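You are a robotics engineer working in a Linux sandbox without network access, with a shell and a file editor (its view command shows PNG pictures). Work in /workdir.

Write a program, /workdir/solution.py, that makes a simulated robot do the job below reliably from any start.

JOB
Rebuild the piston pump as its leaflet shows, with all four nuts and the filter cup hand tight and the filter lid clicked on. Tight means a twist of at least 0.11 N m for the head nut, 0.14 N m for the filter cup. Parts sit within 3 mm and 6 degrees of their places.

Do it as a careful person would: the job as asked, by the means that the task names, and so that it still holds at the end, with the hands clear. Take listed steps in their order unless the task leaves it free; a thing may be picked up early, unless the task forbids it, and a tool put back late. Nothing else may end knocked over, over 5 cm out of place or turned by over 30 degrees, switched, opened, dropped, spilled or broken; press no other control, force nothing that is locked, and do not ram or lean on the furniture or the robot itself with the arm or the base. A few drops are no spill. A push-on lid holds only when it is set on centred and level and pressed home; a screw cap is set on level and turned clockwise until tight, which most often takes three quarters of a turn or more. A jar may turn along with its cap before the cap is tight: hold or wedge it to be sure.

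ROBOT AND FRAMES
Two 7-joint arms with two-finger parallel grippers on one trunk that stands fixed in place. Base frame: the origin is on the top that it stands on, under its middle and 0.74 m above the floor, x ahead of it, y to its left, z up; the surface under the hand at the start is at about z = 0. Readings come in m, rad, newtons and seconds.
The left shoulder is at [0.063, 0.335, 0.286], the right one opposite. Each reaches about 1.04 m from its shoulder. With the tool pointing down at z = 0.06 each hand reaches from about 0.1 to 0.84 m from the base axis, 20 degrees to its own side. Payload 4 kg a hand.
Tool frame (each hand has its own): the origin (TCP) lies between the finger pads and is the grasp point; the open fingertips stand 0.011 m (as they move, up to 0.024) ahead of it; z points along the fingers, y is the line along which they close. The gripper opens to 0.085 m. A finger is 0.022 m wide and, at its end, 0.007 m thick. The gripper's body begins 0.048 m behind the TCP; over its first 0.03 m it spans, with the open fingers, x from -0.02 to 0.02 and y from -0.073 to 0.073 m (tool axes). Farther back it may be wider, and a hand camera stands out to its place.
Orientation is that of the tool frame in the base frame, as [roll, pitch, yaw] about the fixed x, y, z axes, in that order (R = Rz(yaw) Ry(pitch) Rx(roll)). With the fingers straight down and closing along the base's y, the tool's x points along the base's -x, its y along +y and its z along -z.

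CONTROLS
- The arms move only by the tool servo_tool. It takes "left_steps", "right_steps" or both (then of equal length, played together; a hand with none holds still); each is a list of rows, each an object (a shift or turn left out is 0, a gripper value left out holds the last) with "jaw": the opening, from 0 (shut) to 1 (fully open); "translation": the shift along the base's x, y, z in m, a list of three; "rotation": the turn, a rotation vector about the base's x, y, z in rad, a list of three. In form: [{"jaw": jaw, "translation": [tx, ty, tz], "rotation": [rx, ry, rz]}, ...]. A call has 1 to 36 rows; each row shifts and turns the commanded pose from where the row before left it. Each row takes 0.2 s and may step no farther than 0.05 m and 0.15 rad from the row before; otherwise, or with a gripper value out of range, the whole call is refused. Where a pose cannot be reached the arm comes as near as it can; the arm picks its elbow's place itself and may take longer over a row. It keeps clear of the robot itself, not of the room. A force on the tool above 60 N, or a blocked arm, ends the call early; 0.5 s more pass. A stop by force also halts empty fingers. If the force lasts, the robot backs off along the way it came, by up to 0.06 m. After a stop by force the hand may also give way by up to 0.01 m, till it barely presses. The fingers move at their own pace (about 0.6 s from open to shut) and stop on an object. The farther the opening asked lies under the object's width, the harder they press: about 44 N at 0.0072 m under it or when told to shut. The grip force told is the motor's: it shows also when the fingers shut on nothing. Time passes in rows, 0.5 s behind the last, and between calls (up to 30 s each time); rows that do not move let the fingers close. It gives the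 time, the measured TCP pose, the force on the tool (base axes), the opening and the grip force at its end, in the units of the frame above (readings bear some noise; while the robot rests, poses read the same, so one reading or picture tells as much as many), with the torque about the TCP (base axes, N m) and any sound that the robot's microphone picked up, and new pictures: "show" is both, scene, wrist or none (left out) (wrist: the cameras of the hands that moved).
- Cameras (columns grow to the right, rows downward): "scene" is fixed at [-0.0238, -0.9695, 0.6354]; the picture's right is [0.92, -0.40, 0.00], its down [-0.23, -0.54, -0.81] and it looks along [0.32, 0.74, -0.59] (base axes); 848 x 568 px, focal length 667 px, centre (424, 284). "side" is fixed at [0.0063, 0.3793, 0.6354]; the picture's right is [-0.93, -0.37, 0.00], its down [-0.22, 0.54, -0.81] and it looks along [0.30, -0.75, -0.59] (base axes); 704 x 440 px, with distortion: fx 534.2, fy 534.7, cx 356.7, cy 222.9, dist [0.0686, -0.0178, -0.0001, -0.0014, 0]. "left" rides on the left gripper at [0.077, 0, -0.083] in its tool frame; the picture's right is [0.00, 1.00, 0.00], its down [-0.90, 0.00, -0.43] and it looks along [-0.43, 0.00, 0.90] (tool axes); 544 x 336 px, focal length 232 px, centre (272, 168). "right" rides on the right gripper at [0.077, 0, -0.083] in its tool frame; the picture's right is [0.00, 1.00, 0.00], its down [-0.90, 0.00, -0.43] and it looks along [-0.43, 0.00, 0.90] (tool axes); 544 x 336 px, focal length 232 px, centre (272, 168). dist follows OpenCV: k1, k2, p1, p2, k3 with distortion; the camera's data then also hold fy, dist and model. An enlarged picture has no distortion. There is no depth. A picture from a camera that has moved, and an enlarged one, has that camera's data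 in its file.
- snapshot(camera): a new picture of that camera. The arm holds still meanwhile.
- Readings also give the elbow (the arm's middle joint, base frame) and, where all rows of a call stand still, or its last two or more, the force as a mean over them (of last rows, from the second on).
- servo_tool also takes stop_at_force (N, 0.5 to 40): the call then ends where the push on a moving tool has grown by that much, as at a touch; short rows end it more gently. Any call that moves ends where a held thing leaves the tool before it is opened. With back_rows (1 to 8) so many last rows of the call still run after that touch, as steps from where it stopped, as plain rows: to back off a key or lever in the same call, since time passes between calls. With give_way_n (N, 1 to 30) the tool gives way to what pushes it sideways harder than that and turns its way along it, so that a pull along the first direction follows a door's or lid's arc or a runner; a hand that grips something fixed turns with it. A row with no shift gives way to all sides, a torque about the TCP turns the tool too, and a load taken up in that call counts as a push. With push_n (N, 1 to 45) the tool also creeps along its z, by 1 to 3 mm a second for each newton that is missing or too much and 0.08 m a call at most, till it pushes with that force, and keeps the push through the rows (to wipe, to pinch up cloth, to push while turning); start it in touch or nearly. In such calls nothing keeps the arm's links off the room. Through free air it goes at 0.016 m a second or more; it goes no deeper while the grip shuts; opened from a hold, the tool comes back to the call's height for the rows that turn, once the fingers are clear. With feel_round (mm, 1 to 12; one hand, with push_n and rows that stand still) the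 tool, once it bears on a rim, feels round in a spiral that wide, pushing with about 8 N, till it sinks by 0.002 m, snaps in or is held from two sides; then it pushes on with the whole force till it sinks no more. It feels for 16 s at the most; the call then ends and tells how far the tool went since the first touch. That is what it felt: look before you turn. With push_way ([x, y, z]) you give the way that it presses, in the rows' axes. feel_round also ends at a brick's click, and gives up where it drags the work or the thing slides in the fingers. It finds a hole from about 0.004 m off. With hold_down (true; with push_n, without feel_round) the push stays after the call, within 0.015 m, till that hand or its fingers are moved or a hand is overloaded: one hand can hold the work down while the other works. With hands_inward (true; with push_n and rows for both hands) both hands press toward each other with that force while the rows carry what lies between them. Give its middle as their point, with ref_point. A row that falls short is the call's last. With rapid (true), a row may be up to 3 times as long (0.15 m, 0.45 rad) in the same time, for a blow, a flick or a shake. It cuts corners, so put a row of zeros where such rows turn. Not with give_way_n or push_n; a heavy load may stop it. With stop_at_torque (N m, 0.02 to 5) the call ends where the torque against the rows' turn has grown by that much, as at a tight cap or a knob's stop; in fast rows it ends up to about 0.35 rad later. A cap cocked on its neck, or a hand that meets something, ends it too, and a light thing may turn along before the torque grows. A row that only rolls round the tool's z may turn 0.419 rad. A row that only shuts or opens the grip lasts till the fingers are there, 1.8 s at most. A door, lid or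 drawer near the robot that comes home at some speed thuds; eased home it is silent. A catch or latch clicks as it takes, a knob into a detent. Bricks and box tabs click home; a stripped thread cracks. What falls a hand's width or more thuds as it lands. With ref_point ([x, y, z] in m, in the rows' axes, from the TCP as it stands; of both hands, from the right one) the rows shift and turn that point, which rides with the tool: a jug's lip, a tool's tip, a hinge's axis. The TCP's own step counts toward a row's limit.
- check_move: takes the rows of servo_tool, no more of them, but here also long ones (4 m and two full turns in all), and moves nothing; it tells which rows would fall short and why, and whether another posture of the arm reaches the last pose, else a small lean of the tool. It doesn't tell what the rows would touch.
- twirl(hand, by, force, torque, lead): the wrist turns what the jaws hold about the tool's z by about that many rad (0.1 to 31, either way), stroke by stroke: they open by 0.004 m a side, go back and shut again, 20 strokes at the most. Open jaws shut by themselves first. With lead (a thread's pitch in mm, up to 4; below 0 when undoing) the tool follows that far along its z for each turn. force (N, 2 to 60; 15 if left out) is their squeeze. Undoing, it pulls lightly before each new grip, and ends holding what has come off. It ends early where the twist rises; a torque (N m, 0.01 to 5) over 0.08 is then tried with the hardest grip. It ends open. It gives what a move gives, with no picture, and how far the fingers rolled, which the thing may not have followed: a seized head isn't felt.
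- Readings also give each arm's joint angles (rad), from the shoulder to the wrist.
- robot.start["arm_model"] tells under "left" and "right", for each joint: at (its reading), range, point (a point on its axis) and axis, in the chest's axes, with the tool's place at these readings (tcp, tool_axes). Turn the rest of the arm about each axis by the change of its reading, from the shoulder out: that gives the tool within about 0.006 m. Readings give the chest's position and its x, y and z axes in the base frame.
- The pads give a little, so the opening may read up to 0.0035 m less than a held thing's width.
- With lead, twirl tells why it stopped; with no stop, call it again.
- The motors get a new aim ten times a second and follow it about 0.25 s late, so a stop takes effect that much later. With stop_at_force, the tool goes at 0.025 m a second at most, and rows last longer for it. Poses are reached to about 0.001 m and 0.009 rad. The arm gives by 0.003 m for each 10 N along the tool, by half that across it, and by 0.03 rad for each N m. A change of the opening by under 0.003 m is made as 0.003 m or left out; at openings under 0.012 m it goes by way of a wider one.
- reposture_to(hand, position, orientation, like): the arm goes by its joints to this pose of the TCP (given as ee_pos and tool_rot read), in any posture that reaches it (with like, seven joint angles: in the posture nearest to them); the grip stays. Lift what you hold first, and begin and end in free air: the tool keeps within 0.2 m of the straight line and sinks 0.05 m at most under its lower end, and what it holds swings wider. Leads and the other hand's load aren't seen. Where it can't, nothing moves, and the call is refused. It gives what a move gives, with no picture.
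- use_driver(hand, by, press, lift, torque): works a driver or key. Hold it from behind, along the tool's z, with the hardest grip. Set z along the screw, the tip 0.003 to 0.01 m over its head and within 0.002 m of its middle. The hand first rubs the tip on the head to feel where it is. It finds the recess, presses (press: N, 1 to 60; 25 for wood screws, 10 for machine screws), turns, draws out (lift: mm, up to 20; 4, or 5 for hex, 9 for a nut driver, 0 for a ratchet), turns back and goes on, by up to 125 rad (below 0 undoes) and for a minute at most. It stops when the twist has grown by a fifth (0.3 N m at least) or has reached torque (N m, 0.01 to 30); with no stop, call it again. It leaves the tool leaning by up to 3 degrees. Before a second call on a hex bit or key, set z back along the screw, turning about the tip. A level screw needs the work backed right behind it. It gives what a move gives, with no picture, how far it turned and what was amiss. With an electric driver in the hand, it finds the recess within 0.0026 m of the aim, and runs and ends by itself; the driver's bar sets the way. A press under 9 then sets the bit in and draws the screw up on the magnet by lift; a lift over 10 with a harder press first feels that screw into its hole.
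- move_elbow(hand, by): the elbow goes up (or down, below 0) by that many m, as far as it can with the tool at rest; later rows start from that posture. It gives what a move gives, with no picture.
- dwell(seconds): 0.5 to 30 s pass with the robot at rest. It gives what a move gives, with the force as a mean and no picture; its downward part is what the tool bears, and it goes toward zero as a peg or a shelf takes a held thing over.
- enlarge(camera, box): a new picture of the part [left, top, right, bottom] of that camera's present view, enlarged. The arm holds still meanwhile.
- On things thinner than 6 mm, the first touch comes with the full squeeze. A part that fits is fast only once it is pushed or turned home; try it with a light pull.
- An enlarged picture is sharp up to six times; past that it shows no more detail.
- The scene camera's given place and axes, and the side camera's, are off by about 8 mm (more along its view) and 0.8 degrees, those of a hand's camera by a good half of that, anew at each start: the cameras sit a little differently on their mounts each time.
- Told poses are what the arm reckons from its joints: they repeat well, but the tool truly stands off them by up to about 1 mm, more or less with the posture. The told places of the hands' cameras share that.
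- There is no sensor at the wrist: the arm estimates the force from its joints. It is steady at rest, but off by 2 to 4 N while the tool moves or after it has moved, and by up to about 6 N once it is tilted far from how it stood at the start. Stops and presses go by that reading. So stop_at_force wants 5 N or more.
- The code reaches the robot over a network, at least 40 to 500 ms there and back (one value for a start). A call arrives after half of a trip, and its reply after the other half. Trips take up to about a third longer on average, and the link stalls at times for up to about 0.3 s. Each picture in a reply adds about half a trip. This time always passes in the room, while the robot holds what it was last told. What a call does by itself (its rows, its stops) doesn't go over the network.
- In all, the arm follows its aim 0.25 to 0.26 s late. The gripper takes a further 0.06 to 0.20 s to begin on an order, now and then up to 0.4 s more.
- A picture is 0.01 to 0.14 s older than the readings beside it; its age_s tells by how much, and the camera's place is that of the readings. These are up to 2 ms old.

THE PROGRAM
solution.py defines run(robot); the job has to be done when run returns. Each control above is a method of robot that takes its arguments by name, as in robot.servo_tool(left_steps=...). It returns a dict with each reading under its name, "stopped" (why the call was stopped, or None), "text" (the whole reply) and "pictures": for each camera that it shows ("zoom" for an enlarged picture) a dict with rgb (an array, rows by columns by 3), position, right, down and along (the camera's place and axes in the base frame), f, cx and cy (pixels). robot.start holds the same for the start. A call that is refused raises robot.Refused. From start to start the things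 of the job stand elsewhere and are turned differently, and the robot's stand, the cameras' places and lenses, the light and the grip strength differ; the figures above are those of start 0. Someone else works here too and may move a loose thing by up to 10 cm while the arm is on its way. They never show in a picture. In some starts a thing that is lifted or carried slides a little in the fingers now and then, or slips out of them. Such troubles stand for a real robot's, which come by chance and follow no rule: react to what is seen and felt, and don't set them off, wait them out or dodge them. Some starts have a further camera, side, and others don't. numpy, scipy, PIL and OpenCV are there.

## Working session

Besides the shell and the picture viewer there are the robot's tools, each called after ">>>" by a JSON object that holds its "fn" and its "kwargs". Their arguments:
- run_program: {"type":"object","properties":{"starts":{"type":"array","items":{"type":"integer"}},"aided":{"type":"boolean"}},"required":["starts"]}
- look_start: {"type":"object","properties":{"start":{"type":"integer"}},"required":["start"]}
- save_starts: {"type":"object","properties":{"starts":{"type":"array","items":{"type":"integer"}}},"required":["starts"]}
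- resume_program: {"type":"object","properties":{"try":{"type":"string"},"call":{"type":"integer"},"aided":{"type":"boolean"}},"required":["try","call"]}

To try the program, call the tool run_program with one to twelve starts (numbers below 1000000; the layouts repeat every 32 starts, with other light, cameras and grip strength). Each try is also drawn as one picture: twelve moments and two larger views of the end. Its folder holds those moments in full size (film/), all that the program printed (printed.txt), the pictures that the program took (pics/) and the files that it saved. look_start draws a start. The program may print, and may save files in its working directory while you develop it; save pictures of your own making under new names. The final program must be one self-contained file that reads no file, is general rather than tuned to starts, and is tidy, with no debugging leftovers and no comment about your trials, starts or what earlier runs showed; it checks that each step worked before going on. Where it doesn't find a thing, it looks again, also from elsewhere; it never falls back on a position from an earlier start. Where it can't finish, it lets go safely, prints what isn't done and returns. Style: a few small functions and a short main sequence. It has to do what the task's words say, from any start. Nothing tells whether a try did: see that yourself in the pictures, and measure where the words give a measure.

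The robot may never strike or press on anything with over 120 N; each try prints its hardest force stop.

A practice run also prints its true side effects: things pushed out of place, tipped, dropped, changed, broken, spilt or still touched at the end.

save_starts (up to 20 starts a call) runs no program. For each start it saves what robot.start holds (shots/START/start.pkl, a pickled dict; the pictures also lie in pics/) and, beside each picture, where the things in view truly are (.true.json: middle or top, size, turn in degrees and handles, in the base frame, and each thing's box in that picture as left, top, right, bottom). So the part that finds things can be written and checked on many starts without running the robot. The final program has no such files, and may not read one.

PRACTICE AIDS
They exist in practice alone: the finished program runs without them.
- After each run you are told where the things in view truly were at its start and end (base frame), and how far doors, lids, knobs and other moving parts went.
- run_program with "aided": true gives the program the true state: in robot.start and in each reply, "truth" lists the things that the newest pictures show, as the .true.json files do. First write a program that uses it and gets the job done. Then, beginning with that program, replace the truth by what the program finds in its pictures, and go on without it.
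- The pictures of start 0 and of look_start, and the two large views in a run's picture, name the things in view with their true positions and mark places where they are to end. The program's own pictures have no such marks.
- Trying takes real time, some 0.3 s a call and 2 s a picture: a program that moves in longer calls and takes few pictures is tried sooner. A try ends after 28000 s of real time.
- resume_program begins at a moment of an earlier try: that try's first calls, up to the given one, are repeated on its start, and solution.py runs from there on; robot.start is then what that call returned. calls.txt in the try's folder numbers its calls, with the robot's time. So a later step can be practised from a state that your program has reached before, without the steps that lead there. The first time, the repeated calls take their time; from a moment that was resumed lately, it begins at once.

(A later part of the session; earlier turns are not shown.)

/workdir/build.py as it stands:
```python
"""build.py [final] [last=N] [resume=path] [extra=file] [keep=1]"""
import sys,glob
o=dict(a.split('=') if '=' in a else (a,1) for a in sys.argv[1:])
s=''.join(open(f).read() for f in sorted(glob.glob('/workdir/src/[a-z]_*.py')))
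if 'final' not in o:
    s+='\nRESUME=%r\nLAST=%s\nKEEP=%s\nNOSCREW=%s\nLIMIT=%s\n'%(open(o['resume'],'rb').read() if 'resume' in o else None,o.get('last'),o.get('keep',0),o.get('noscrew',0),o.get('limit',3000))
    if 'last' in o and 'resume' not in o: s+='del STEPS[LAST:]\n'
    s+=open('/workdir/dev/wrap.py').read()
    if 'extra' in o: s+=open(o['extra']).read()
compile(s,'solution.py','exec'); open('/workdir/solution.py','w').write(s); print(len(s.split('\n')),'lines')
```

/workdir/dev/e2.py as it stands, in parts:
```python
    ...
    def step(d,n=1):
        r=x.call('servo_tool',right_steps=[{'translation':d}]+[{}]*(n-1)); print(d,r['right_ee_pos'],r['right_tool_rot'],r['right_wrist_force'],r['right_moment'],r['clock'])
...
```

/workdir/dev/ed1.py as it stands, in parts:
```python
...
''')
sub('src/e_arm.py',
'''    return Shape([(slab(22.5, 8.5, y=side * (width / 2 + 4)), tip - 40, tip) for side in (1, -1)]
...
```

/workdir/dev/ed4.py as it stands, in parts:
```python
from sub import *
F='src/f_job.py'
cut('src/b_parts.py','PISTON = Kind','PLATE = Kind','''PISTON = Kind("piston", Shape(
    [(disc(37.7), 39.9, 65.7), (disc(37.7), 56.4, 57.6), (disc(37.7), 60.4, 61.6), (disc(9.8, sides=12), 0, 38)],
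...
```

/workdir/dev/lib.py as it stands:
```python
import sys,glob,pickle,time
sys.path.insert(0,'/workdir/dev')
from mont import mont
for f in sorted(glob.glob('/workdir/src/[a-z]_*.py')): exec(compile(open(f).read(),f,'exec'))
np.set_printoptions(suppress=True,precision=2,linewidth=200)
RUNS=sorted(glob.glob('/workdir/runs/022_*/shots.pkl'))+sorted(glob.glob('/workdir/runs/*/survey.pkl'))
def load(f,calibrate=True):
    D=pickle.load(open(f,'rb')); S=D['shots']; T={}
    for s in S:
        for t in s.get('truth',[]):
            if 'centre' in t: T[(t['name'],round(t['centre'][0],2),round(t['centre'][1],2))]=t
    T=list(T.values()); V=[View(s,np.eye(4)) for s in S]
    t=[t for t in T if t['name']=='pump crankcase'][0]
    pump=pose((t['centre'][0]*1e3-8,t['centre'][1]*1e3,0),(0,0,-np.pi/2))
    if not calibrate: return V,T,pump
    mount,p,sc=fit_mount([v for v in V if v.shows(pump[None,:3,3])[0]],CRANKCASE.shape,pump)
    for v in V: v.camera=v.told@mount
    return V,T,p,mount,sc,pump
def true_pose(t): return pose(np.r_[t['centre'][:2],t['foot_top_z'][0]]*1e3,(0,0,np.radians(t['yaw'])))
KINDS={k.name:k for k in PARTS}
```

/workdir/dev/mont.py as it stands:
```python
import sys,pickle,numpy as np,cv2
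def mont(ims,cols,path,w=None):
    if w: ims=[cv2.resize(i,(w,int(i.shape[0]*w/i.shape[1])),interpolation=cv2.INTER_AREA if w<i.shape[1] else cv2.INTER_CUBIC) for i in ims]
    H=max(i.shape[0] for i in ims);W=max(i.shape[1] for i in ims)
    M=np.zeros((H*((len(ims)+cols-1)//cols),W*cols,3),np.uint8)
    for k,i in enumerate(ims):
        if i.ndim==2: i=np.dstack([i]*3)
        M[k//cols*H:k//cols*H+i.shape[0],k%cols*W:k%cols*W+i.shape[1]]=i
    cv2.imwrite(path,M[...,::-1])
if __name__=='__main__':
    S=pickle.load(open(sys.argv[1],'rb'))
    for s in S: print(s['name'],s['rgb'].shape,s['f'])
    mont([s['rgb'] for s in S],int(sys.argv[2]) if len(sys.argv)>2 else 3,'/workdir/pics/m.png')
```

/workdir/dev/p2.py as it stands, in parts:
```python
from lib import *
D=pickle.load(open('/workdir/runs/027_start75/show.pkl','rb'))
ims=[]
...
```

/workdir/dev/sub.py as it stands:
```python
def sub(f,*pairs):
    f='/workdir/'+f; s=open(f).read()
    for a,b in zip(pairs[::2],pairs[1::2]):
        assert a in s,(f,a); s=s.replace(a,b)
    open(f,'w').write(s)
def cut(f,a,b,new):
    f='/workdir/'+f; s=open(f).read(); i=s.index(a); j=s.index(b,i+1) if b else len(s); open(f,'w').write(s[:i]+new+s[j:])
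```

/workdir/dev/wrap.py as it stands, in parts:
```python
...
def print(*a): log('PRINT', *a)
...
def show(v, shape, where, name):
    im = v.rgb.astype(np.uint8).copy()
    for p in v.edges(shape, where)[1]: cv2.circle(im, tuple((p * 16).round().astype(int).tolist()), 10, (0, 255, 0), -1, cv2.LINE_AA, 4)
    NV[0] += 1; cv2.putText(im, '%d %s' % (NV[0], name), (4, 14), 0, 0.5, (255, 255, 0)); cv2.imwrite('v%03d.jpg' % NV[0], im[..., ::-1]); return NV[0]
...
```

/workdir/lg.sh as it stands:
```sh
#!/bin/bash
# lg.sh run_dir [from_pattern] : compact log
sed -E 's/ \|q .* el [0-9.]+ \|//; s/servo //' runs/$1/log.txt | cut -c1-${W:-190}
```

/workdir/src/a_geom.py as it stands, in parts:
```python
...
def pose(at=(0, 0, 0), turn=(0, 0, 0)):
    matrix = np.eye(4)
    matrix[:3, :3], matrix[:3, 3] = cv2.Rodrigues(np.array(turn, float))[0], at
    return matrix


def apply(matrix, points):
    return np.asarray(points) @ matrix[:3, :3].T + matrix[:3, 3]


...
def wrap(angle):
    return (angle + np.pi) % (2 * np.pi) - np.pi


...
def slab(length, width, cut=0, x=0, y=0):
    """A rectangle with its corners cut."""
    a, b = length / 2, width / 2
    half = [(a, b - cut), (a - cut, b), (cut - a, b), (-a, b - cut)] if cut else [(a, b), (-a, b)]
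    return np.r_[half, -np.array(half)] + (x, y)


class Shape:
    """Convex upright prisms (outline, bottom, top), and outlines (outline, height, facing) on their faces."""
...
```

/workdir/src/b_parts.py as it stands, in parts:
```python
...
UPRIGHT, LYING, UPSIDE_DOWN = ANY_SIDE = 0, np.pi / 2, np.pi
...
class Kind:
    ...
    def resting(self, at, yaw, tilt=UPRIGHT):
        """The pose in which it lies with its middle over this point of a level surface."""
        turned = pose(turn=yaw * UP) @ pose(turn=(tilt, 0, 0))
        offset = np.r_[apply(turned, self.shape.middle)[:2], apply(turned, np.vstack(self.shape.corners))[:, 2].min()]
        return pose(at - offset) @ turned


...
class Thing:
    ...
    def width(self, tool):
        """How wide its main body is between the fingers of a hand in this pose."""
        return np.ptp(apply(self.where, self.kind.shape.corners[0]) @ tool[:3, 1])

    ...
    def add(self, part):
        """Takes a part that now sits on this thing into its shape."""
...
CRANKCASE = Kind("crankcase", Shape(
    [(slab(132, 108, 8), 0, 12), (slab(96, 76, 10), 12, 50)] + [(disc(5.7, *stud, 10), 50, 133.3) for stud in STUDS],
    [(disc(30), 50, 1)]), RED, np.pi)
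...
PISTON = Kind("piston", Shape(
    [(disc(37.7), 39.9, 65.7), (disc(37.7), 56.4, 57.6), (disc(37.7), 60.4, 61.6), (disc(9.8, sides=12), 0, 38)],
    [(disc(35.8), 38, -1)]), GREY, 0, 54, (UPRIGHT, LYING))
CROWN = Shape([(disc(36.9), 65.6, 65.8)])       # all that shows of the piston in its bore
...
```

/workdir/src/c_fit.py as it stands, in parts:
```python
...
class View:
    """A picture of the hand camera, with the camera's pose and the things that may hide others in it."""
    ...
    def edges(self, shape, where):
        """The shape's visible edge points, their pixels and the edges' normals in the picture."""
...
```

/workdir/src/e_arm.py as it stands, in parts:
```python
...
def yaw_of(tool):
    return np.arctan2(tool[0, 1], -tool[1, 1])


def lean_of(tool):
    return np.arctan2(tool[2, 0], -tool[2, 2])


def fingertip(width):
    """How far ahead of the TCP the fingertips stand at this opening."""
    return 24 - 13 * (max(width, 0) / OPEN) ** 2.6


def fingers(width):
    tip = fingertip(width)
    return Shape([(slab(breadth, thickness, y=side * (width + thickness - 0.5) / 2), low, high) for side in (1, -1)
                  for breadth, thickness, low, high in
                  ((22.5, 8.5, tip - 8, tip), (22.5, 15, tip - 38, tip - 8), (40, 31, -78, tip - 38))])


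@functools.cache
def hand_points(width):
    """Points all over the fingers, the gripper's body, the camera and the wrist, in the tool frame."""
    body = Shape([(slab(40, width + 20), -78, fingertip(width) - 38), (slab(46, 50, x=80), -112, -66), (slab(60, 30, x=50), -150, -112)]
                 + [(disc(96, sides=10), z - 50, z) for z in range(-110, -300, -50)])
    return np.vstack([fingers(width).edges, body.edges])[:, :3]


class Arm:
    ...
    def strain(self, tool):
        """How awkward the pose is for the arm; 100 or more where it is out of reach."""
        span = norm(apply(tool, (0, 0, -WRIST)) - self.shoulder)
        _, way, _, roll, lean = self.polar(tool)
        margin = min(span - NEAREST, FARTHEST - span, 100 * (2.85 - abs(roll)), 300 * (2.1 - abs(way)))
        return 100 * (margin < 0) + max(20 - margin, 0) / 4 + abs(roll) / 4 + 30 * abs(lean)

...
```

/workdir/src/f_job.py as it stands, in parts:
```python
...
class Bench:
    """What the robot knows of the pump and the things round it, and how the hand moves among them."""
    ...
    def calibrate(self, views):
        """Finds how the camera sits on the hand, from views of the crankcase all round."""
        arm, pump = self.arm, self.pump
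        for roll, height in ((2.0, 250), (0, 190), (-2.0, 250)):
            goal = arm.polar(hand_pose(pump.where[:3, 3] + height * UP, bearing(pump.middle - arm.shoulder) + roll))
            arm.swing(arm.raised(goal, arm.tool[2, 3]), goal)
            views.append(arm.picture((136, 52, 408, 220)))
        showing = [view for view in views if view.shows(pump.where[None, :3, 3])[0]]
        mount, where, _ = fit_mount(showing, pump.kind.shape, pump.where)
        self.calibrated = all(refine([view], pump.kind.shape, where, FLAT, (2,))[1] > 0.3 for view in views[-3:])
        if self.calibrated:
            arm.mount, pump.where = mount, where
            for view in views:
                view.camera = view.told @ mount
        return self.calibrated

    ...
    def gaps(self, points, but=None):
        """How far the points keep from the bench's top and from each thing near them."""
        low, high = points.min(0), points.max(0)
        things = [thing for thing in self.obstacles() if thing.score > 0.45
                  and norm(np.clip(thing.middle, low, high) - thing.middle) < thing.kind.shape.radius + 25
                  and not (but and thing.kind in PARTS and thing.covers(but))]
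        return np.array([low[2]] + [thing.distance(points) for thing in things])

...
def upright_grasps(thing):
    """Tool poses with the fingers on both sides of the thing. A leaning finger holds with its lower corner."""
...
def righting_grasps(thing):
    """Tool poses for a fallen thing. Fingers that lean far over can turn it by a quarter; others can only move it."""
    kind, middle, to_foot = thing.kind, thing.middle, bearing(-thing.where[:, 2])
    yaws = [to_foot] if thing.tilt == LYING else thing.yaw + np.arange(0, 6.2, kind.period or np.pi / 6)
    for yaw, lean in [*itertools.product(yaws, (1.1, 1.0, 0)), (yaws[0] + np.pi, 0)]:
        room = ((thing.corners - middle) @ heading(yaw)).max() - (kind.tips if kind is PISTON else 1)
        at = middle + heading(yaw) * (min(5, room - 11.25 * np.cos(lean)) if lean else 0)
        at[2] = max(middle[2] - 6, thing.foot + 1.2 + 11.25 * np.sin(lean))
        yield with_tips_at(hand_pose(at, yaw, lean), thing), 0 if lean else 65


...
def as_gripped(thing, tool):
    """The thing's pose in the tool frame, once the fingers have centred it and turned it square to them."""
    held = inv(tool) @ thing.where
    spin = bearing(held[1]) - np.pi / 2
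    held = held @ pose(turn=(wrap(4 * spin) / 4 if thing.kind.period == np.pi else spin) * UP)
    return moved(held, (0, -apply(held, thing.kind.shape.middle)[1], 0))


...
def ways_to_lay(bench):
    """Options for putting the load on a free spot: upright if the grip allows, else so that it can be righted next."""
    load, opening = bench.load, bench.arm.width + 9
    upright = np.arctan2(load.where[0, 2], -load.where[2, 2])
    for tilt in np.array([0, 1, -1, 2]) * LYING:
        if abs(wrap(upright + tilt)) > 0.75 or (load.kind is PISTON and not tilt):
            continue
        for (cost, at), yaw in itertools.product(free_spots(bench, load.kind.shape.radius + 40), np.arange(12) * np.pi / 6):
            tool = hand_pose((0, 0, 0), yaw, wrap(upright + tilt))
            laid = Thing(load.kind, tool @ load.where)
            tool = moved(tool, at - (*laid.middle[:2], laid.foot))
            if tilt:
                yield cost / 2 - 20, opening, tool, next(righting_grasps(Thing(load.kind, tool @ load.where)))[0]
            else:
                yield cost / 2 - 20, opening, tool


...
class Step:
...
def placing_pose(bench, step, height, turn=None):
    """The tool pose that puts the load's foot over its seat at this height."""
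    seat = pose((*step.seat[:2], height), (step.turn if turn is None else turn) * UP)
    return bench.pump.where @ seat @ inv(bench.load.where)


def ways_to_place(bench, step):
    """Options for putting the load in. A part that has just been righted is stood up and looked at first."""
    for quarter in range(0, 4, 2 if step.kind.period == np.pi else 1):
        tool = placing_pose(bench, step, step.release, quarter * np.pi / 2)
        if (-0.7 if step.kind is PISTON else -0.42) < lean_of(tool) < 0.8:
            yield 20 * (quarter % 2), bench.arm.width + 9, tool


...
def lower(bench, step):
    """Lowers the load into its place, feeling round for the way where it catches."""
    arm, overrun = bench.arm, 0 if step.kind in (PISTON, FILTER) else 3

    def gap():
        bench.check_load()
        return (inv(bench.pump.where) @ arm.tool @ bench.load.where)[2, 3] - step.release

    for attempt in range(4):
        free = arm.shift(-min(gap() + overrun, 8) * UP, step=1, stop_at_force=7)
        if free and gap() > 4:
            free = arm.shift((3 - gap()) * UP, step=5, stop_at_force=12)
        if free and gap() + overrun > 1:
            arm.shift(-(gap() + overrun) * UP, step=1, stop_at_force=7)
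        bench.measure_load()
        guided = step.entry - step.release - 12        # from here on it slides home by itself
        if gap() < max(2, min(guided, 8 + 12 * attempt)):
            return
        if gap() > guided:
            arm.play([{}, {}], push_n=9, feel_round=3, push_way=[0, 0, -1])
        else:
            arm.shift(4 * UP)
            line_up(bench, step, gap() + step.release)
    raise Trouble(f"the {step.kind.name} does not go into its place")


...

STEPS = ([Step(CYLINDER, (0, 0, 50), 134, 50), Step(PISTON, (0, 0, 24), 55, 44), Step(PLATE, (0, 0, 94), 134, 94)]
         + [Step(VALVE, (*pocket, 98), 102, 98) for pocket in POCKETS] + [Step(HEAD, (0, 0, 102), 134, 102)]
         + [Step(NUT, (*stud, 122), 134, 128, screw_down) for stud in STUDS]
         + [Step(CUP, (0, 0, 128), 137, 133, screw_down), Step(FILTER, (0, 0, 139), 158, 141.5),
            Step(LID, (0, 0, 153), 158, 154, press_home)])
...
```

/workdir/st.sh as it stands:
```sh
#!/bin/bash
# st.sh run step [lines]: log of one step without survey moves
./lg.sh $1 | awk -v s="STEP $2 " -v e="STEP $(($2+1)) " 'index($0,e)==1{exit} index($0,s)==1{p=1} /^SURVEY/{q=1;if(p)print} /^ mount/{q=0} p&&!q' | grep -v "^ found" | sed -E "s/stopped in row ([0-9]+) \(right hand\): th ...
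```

View /tmp/m.jpg

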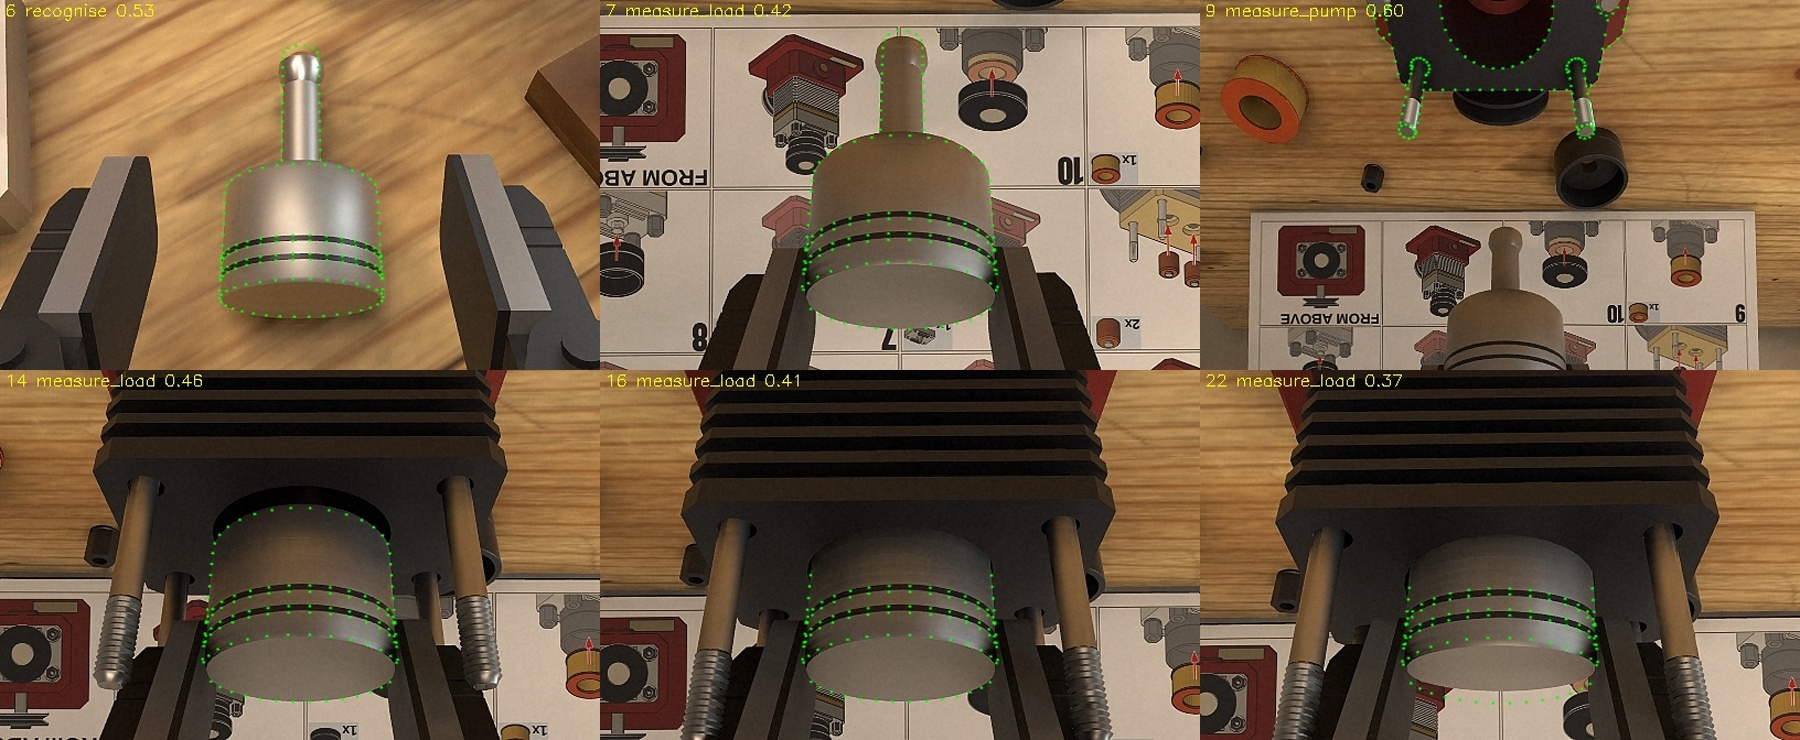

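View /workdir/runs/029_start67/film.png

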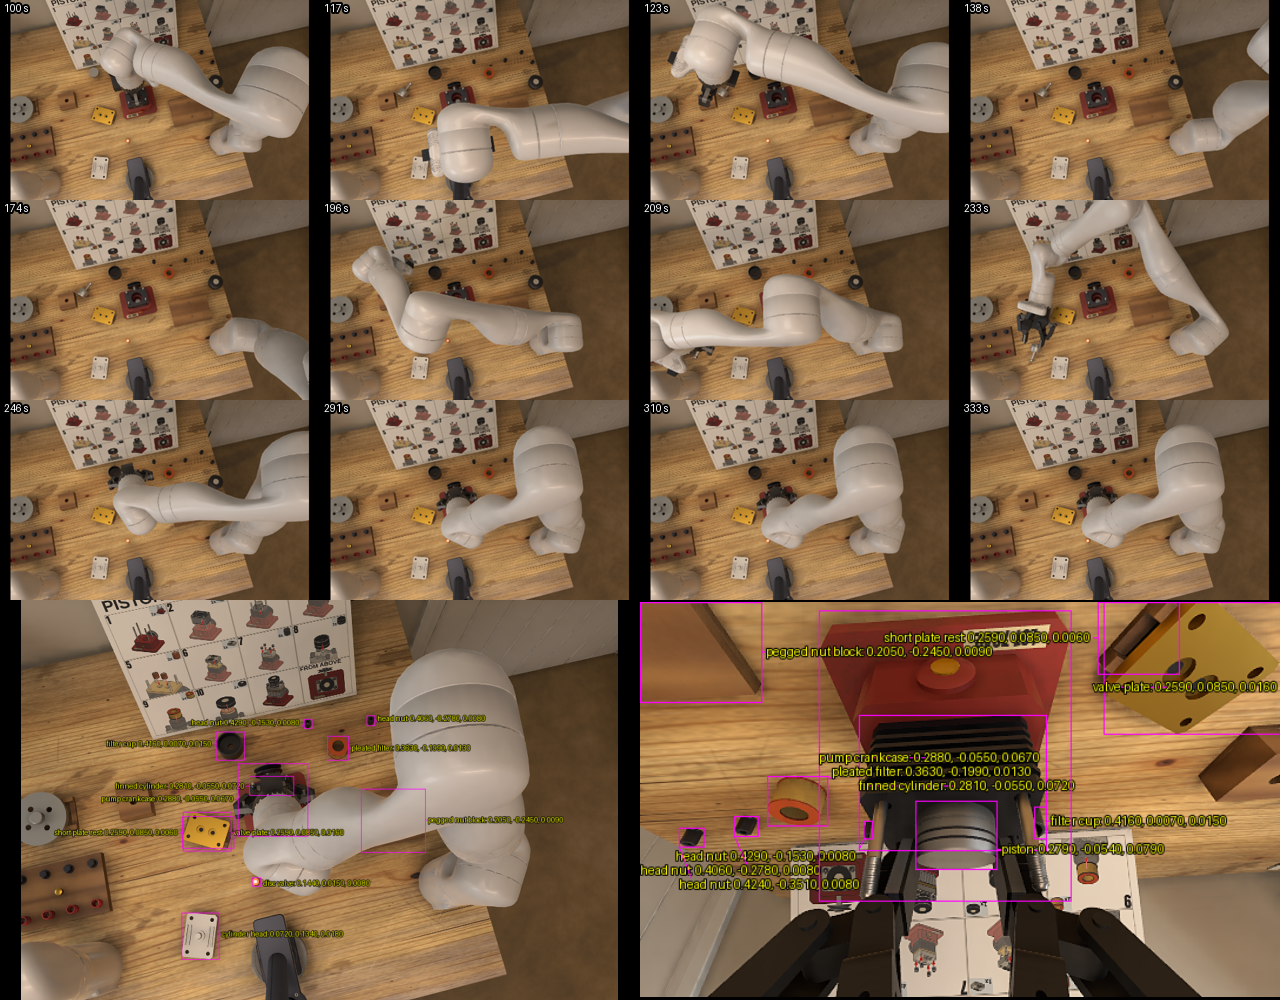

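```bash
cd /workdir/dev; cat > g1.py <<'E'
from lib import *
S=pickle.load(open('../runs/029_start67/state1.pkl','rb'))
arm=Arm.__new__(Arm); arm.shoulder=S['shoulder']; b=Bench(arm); b.pump=Thing(replace(CRANKCASE,shape=Shape(*S['pump'][:2])),S['pump'][2])
th=Thing(PISTON,PISTON.resting(np.array([300,100,0.]),0,LYING))
for tool,c in list(righting_grasps(th))[:2]:
    b.load=Thing(PISTON,as_gripped(th,tool))
    for rel in (44,47,49):
      for q in range(4):
        t=placing_pose(b,STEPS[1],rel,q*np.pi/2); print('%.2f'%lean_of(t),rel,q,'%.1f'%arm.strain(t),b.gaps(apply(t,hand_points(46))),b.gaps(apply(t,hand_points(38))))
E
python g1.py
```

```text
-0.47 44 0 14.6 [98.72 -1.09 39.95] [97.8  -2.43 39.03]
-0.47 44 1 14.3 [98.72  0.47 47.6 ] [97.8   0.07 46.68]
-0.47 44 2 14.2 [98.72 -1.09 39.95] [97.8  -2.43 39.03]
-0.47 44 3 14.6 [98.72 60.95  0.47 47.6 ] [97.8  60.95  0.07 46.68]
-0.47 47 0 14.6 [101.72  -1.09  42.95] [100.8   -0.98  42.03]
-0.47 47 1 14.3 [101.72   0.75  48.77] [100.8    0.86  48.34]
-0.47 47 2 14.2 [101.72  -1.09  42.95] [100.8   -0.98  42.03]
-0.47 47 3 14.6 [101.72  61.38   0.75  48.77] [100.8   61.38   0.86  48.34]
-0.47 49 0 14.6 [103.72   0.55  44.95] [102.8   -0.37  44.03]
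-0.47 49 1 14.3 [103.72   0.75  50.3 ] [102.8    0.86  49.38]
-0.47 49 2 14.2 [103.72   0.55  44.95] [102.8   -0.37  44.03]
-0.47 49 3 14.6 [103.72  61.86   0.75  50.3 ] [102.8   61.86   0.86  49.38]
-0.57 44 0 19.4 [98.66 -0.26 39.9 ] [97.79 -2.42 39.03]
-0.57 44 1 17.3 [98.66  1.35 47.64] [97.79 -0.28 47.29]
-0.57 44 2 17.2 [98.66 -0.26 39.9 ] [97.79 -2.42 39.03]
-0.57 44 3 17.6 [98.66 52.77  1.35 47.64] [97.79 52.77 -0.28 47.29]
-0.57 47 0 19.1 [101.66  -0.26  42.9 ] [100.79  -2.42  42.03]
-0.57 47 1 17.3 [101.66   1.4   48.72] [100.79   1.01  48.76]
-0.57 47 2 17.2 [101.66  -0.26  42.9 ] [100.79  -2.42  42.03]
-0.57 47 3 17.6 [101.66  52.77   1.4   48.72] [100.79  52.77   1.01  48.76]
-0.57 49 0 18.9 [103.66  -0.26  44.9 ] [102.79  -2.04  44.03]
-0.57 49 1 17.3 [103.66   1.4   49.94] [102.79   1.01  49.27]
-0.57 49 2 17.2 [103.66  -0.26  44.9 ] [102.79  -2.04  44.03]
-0.57 49 3 17.6 [103.66  52.77   1.4   49.94] [102.79  52.77   1.01  49.27]
```

```bash
cd /workdir/dev; cat > ed5.py <<'E'
from sub import *
F='src/f_job.py'
sub(F,'(kind.tips if kind is PISTON else 1)','(kind.tips + 6 if kind is PISTON else 1)',
'Step(PISTON, (0, 0, 24), 55, 44)','Step(PISTON, (0, 0, 24), 55, 47)',
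'range(0, 4, 2 if step.kind.period == np.pi else 1)','range(0, 4, 2 if step.release < 120 else 1)',
'step.entry - step.release - 12 ','step.entry - step.release - 6 ',
'if abs(wrap(upright + tilt)) > 0.75 or','if not -0.75 < wrap(upright + tilt) < 1.2 or')
sub('src/b_parts.py','GREY, 0, 54','GREY, 0, 50')
E
python ed5.py; cd ..;  python build.py resume=runs/025_start67/state1.pkl last=3 keep=1 limit=900
```

```text
1252 lines
```

>>> {"fn": "resume_program", "kwargs": {"try": "025_start67", "call": 54}}

```text
start 67: the program ran to its end; ended at 1176 s after 555 calls; force stops 0; side effects: pump piston is still touched; picture: runs/030_start67/film.png
truly, at the start (base frame, m): finned cylinder middle [0.407, -0.084, 0.022], turned -95.0 degrees; piston middle [0.42, 0.081, 0.033], turned 78.0 degrees; valve plate middle [0.259, 0.085, 0.016], turned -119.0 degrees; disc valve middle [0.144, 0.015, 0.008], turned -29.0 degrees; disc valve middle [0.145, -0.383, 0.008], turned 124.0 degrees; cylinder head middle [0.072, 0.134, 0.018], turned 162.0 degrees; pleated filter middle [0.363, -0.199, 0.013], turned -179.0 degrees; head nut middle [0.429, -0.153, 0.008], turned 166.0 degrees; head nut middle [0.373, -0.383, 0.008], turned -25.0 degrees; head nut middle [0.406, -0.278, 0.008], turned -166.0 degrees; head nut middle [0.424, -0.351, 0.008], turned 28.0 degrees; filter cup middle [0.416, 0.007, 0.015], turned -169.0 degrees; filter lid middle [0.289, -0.371, 0.009], turned 179.0 degrees; pump leaflet middle [0.564, -0.055, 0.133], turned -90.0 degrees; pump crankcase middle [0.288, -0.055, 0.067], turned -90.0 degrees; short plate rest middle [0.259, 0.085, 0.006], turned -119.0 degrees
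truly, at the end (base frame, m): finned cylinder middle [0.281, -0.055, 0.072], turned -90.0 degrees; piston middle [0.419, 0.084, 0.019], turned 90.0 degrees; valve plate middle [0.259, 0.085, 0.016], turned -119.0 degrees; disc valve middle [0.144, 0.015, 0.008], turned -29.0 degrees; disc valve middle [0.145, -0.383, 0.008], turned 124.0 degrees; cylinder head middle [0.072, 0.134, 0.018], turned 162.0 degrees; pleated filter middle [0.363, -0.199, 0.013], turned -179.0 degrees; head nut middle [0.429, -0.153, 0.008], turned 166.0 degrees; head nut middle [0.373, -0.383, 0.008], turned -25.0 degrees; head nut middle [0.406, -0.278, 0.008], turned -166.0 degrees; head nut middle [0.424, -0.351, 0.008], turned 28.0 degrees; filter cup middle [0.416, 0.007, 0.015], turned -169.0 degrees; filter lid middle [0.289, -0.371, 0.009], turned 179.0 degrees; short plate rest middle [0.259, 0.085, 0.006], turned -119.0 degrees; piston block middle [0.345, 0.207, 0.016], turned -90.0 degrees; pump crankcase middle [0.288, -0.055, 0.067], turned -90.0 degrees
```

```bash
cd /workdir; W=150 ./st.sh 030_start67 1 95 | tail -42;  W=150 ./st.sh 030_start67 2 95
```

```text
 #86 259.0 6 sf8 [189. 191.6 25.9] F [-1.7, -2.1, -0.7] Mz -0.47 w 50.3 0.1
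 #87 260.6 2 [189. 191.6 25.9] F [-1.9, -2.1, -0.9] Mz -0.48 w 36.6 26.1
 #88 262.0 3 [189.5 191.3 65.4] F [-1.2, -1.1, -4.6] Mz -0.44 w 36.6 26.0
 fit 11 measure_load [120.05 232.64 58.37] yaw 1.4 tilt [ 49.69 -28.52] score 0.60 off [-0.26 0.26 0.19]
 #91 check right hand would fall short: row 16, 17, 18, 19, 20 (row 16: the arm would meet the robot's body; short by 0.019 m and 0.087 rad; another 
 #94 265.5 5 [188. 192.1 225.9] F [-1.0, -1.8, -3.5] Mz -0.29 w 36.6 25.6
 #95 273.2 4 sf14 [188.3 191. 49.9] F [-0.9, -1.6, -2.7] Mz -0.41 w 36.6 25.5
 fit 12 measure_load [119.51 233.02 42.65] yaw 7.0 tilt [ 49.33 -29.15] score 0.58 off [-0.26 0.28 0.19]
 #97 277.1 14 sf9 [188.4 191.9 25.8] F [-0.6, -1.9, 2.1] Mz -0.22 w 36.6 25.7
 #98 278.9 2 [188.4 191.9 25.8] F [-0.6, -1.1, -1.6] Mz -0.24 w 46.2 0.1
 #99 281.0 7 [188.6 191.4 83.6] F [-1.7, -0.6, -2.6] Mz -0.39 w 46.2 0.1
 #101 282.7 3 [187.8 191.7 172.3] F [-0.7, -1.7, -3.1] Mz -0.29 w 50.3 0.0
 #102 286.9 2 sf14 [189.2 191.9 84.5] F [-1.3, -1.9, -1.3] Mz -0.39 w 50.3 0.0
 fit hover piston [119.54 234.17 18.85] yaw 59.7 tilt [ 49.46 -28.93] moved [ 1.1 1.37 -0.21] score 0.51 SIDE 1 ['0.13', '0.51']
 fit 13 recognise [119.72 234.11 19.42] yaw 59.6 tilt [ 49.44 -28.96] score 0.52 
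 #105 288.9 2 [188.2 192.4 50.5] F [-1.0, -1.3, -2.2] Mz -0.48 w 50.3 0.1
 #106 290.8 6 sf8 [188.5 192.9 25.6] F [-1.8, -1.3, -2.3] Mz -0.37 w 50.3 0.0
 #107 292.3 2 [188.5 192.8 25.8] F [-1.6, -1.3, -1.5] Mz -0.38 w 37.4 25.4
 #108 293.6 3 [187.7 192.8 65.2] F [-1.3, -1.8, -4.2] Mz -0.58 w 37.4 26.6
 fit 14 measure_load [119.05 234.53 57.72] yaw -7.3 tilt [ 49.43 -28.97] score 0.49 off [-0.36 0.18 0.21]
 fit 15 measure_load [119.02 234.54 57.71] yaw -8.9 tilt [ 49.44 -28.95] score 0.53 off [-0.37 0.21 0.22]
 #111 check right hand would fall short: row 17 (row 17: the arm would meet the robot's body; short by 0.033 m and 0.14 rad; another posture of the a
 #114 297.3 5 [188.5 191.3 226.2] F [-2.3, -1.8, -3.4] Mz -0.61 w 37.4 25.8
 #115 305.0 4 sf14 [188.7 191.8 49.6] F [-1.7, -2.0, -2.2] Mz -0.43 w 37.4 25.7
 fit 16 measure_load [119.91 233.45 42.02] yaw -29.5 tilt [ 49.5 -28.86] score 0.48 off [-0.38 0.2 0.23]
 fit 17 measure_load [119.9 233.45 42.02] yaw -29.5 tilt [ 49.5 -28.85] score 0.50 off [-0.38 0.22 0.24]
 #117 309.1 14 sf9 [188.7 192. 25.4] F [-0.8, -2.6, 1.9] Mz -0.39 w 37.4 26.0
 #118 310.8 2 [188.7 192. 25.4] F [-1.0, -1.8, -1.7] Mz -0.39 w 46.2 0.1
 #119 313.1 7 [188.2 191.8 83.3] F [-1.4, -1.8, -3.8] Mz -0.47 w 46.2 0.1
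 #121 314.6 3 [188.8 191.8 172.1] F [-0.6, -1.8, -3.2] Mz -0.39 w 50.3 0.1
 #122 318.8 2 sf14 [188.6 191.8 84.3] F [-1.6, -2.2, -2.3] Mz -0.47 w 50.3 0.1
 fit hover piston [119.47 233.96 18.85] yaw 60.2 tilt [ 49.71 -28.49] moved [0.89 1.66 0.02] score 0.52 SIDE 1 ['0.15', '0.52']
 fit 18 recognise [119.69 233.82 19.63] yaw 60.2 tilt [ 49.72 -28.48] score 0.54 
 #125 320.8 2 [189.1 193.7 50.1] F [-1.8, -2.2, -2.2] Mz -0.54 w 50.3 0.0
 #126 322.7 6 sf8 [189. 192.8 24.8] F [-0.8, -1.2, -1.4] Mz -0.16 w 50.3 0.1
 #127 324.3 2 [189. 193.1 25. ] F [-0.7, -2.1, -2.3] Mz -0.26 w 37.4 25.8
 #128 325.6 3 [189.4 193. 64.9] F [-1.4, -1.7, -4.5] Mz -0.44 w 37.4 25.5
 fit 19 measure_load [119.78 234.44 58.92] yaw 110.2 tilt [ 49.64 -28.62] score 0.52 off [-0.34 0.18 0.2 ]
 fit 20 measure_load [119.78 234.44 58.92] yaw 107.8 tilt [ 49.64 -28.61] score 0.53 off [-0.34 0.18 0.2 ]
 #131 check right hand would fall short: row 16 (row 16: the arm would meet the robot's body; short by 0.01 m and 0.052 rad; another posture of the a
 #134 329.3 5 [188.4 192.1 225.6] F [-1.4, -0.8, -3.6] Mz -0.23 w 37.4 25.4
 #135 337.1 4 sf14 [188.5 191.4 49.2] F [-1.4, -0.7, -2.3] Mz -0.24 w 37.4 26.2
```

```bash
cd /workdir/dev; cat > g2.py <<'E'
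from lib import *
D=pickle.load(open('/workdir/runs/027_start75/show.pkl','rb'))
ims=[]
for n,tilt,p,tool,lw in D['out']:
    if tilt=='right' or n not in('filter cup','filter lid','disc valve'): continue
    v=View(p,np.eye(4)); w=Thing(KINDS[n],lw).width(np.eye(4))
    im=(255*(v.rgb/255.)**0.6).astype(np.uint8).copy()
    for q in v.edges(fingers(w),tool)[1]: cv2.circle(im,tuple(q.astype(int).tolist()),2,(0,255,0),-1)
    ims.append(im)
import glob
for f in ['../runs/029_start67/film/'+x for x in sorted(__import__('os').listdir('../runs/029_start67/film'))]: print(f)
mont(ims,3,'/tmp/m.jpg',640)
E
python g2.py | tail -5
```

```text
../runs/029_start67/film/07_233s.png
../runs/029_start67/film/08_246s.png
../runs/029_start67/film/09_291s.png
../runs/029_start67/film/10_310s.png
../runs/029_start67/film/11_333s.png
```

View /tmp/m.jpg

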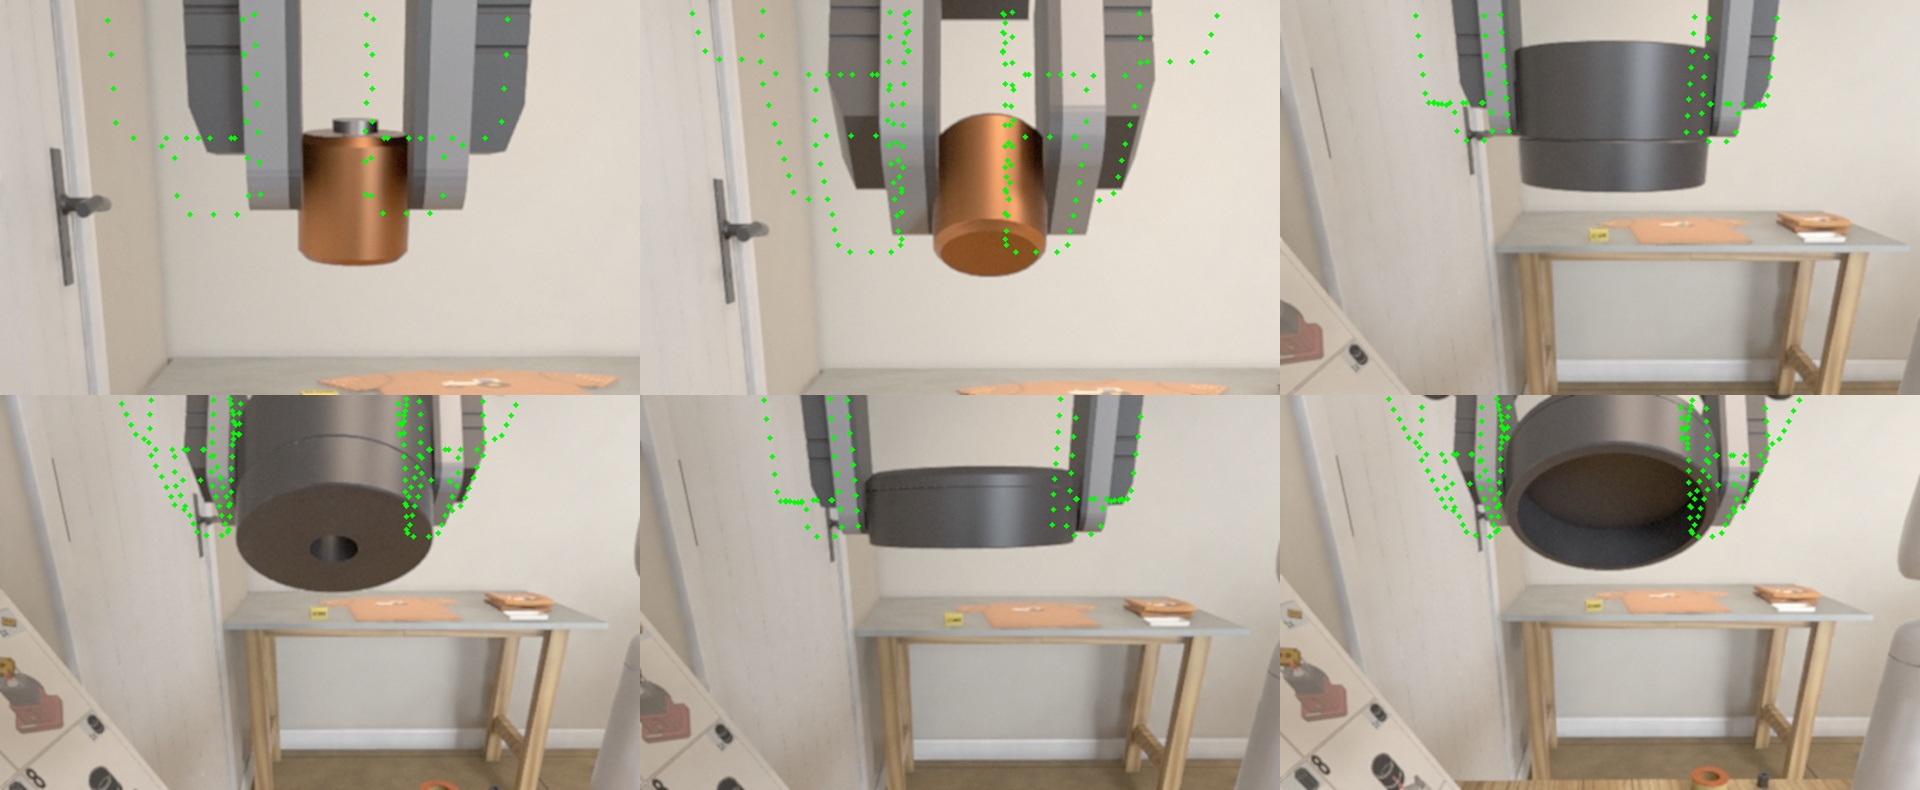

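```bash
cd /workdir/dev; cat > ed6.py <<'E'
from sub import *
cut('src/e_arm.py','def fingers(','@functools','''def fingers(width):
    """The pads, the fingers' backs and their linkage."""
    tip = fingertip(width)
    pieces = (22.5, 0, 8, tip - 8, tip), (22.5, 0, 15, tip - 38, tip - 8), (40, 6, 31, -78, tip - 38)
    return Shape([(slab(breadth, outer - inner + 0.5, y=side * (width + inner + outer) / 2), low, high)
                  for side in (1, -1) for breadth, inner, outer, low, high in pieces])


''')
sub('src/e_arm.py','(slab(40, width + 20), -78, fingertip(width) - 38)','(slab(40, width + 20), -78, fingertip(width) - 48)')
E
python ed6.py; sed -i 's/(44,47,49)/(47,)/; s/range(4)/(0,)/' g1.py; cat >> g1.py <<'E'
import itertools
b.pump=Thing(CRANKCASE,b.pump.where)
for st in STEPS:
    th=Thing(st.kind,pose((300,100,0))); out={}
    for tool,c in upright_grasps(th):
        if abs(wrap(yaw_of(tool)))>0.01: continue
        b.load=Thing(st.kind,as_gripped(th,tool)); w=round(th.width(tool))
        out['%.2f'%lean_of(tool)]='/'.join('%.1f'%b.gaps(apply(placing_pose(b,st,st.release,q*np.pi),hand_points(w+9))).min() for q in (0,1))
    print(st.kind.name[-6:],*['%s:%s'%kv for kv in out.items()])
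    b.pump.add(Thing(st.kind,b.pump.where@pose(st.seat)))
E
python g1.py
```

```text
-0.47 47 0 14.6 [103.72   6.9   44.95] [102.8    3.04  44.03]
-0.57 47 0 18.9 [103.66   4.47  44.9 ] [102.79   3.04  44.03]
linder 0.00:7.9/7.9 0.12:4.6/4.6 -0.12:4.6/4.6 0.22:2.4/2.4 -0.22:2.4/2.4 0.30:1.2/1.2 -0.30:1.2/1.2 0.38:1.1/1.1 -0.38:1.1/1.1 0.46:3.0/3.0 0.54:5.8/5.8 0.62:8.4/8.4 0.70:10.5/10.5
piston 0.00:4.2/4.2 0.12:3.7/3.7 -0.12:3.7/3.7 0.22:3.8/3.8 -0.22:3.8/3.8 0.30:4.1/4.1 -0.30:4.1/4.1 0.38:4.0/4.0 -0.38:4.0/4.0 0.46:3.8/3.8 0.54:3.9/3.9 0.62:3.0/3.0 0.70:1.8/1.8
 plate 0.00:4.2/4.2 0.12:4.2/4.2 -0.12:4.2/4.2 0.22:4.2/4.3 -0.22:4.2/4.2 0.30:4.2/4.2 -0.30:4.2/4.2 0.38:4.2/4.2 -0.38:4.2/4.3 0.46:3.1/3.1 0.54:4.2/4.2 0.62:4.2/4.3 0.70:4.2/4.2
 valve 0.00:2.3/2.3 0.12:1.9/1.9 -0.12:1.9/1.9 0.22:1.9/0.5 -0.22:0.5/1.9 0.30:2.3/-0.6 -0.30:-0.6/2.3 0.38:2.2/-0.2 -0.38:-0.2/2.2 0.46:2.2/0.4 0.54:2.2/1.0 0.62:2.1/1.8 0.70:2.1/0.4
 valve 0.00:2.3/2.3 0.12:1.9/1.9 -0.12:1.9/1.9 0.22:0.5/1.9 -0.22:1.9/0.5 0.30:-0.6/2.3 -0.30:2.3/-0.6 0.38:-0.2/2.2 -0.38:2.2/-0.2 0.46:0.4/2.2 0.54:1.0/2.2 0.62:1.8/2.1 0.70:0.4/2.1
r head 0.00:6.1/6.1 0.12:5.8/5.8 -0.12:5.8/5.8 0.22:6.0/6.0 -0.22:6.0/6.0 0.30:6.4/6.4 -0.30:6.4/6.4 0.38:6.4/6.4 -0.38:6.4/6.4 0.46:6.4/6.4 0.54:6.4/6.4 0.62:6.4/6.4 0.70:6.4/6.4
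ad nut 0.00:8.0/8.0 0.12:8.0/8.0 -0.12:8.0/8.0 0.22:8.0/8.0 -0.22:8.0/8.0 0.30:7.9/8.0 -0.30:8.0/7.9 0.38:8.0/8.0 -0.38:8.0/8.0 0.46:8.0/8.0 0.54:8.0/8.0 0.62:8.0/8.0 0.70:8.0/8.0
ad nut 0.00:8.0/8.0 0.12:8.0/8.0 -0.12:8.0/8.0 0.22:8.0/8.0 -0.22:8.0/8.0 0.30:8.0/7.9 -0.30:7.9/8.0 0.38:8.0/8.0 -0.38:8.0/8.0 0.46:8.0/8.0 0.54:8.0/8.0 0.62:8.0/8.0 0.70:8.0/8.0
ad nut 0.00:5.3/5.3 0.12:5.3/5.3 -0.12:5.3/5.3 0.22:5.3/5.3 -0.22:5.3/5.3 0.30:5.3/5.3 -0.30:5.3/5.3 0.38:5.3/5.3 -0.38:5.3/5.3 0.46:5.5/5.5 0.54:5.5/5.5 0.62:5.4/5.4 0.70:5.3/5.3
ad nut 0.00:5.3/5.3 0.12:5.3/5.3 -0.12:5.3/5.3 0.22:5.3/5.3 -0.22:5.3/5.3 0.30:5.3/5.3 -0.30:5.3/5.3 0.38:5.3/5.3 -0.38:5.3/5.3 0.46:5.5/5.5 0.54:5.5/5.5 0.62:5.4/5.4 0.70:5.3/5.3
er cup 0.00:15.0/15.0 0.12:13.4/13.4 -0.12:13.4/13.4 0.22:13.2/13.2 -0.22:13.2/13.2 0.30:14.7/14.7 -0.30:14.7/14.7 0.38:15.9/15.9 -0.38:15.9/15.9 0.46:16.4/16.4 0.54:16.9/16.9 0.62:16.3/16.3 0.70:15.7/15.7
filter 0.00:1.9/1.9 0.12:1.6/1.6 -0.12:1.6/1.6 0.22:1.8/1.8 -0.22:1.8/1.8 0.30:2.3/2.3 -0.30:2.3/2.3 0.38:2.4/2.4 -0.38:2.4/2.4 0.46:2.4/2.4 0.54:2.5/2.5 0.62:2.6/2.6 0.70:2.6/2.6
er lid 0.00:7.9/7.9 0.12:7.7/7.7 -0.12:7.7/7.7 0.22:7.9/7.9 -0.22:7.9/7.9 0.30:7.7/7.7 -0.30:7.7/7.7 0.38:7.8/7.8 -0.38:7.8/7.8 0.46:7.8/7.8 0.54:7.8/7.8 0.62:7.8/7.8 0.70:7.8/7.8
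```

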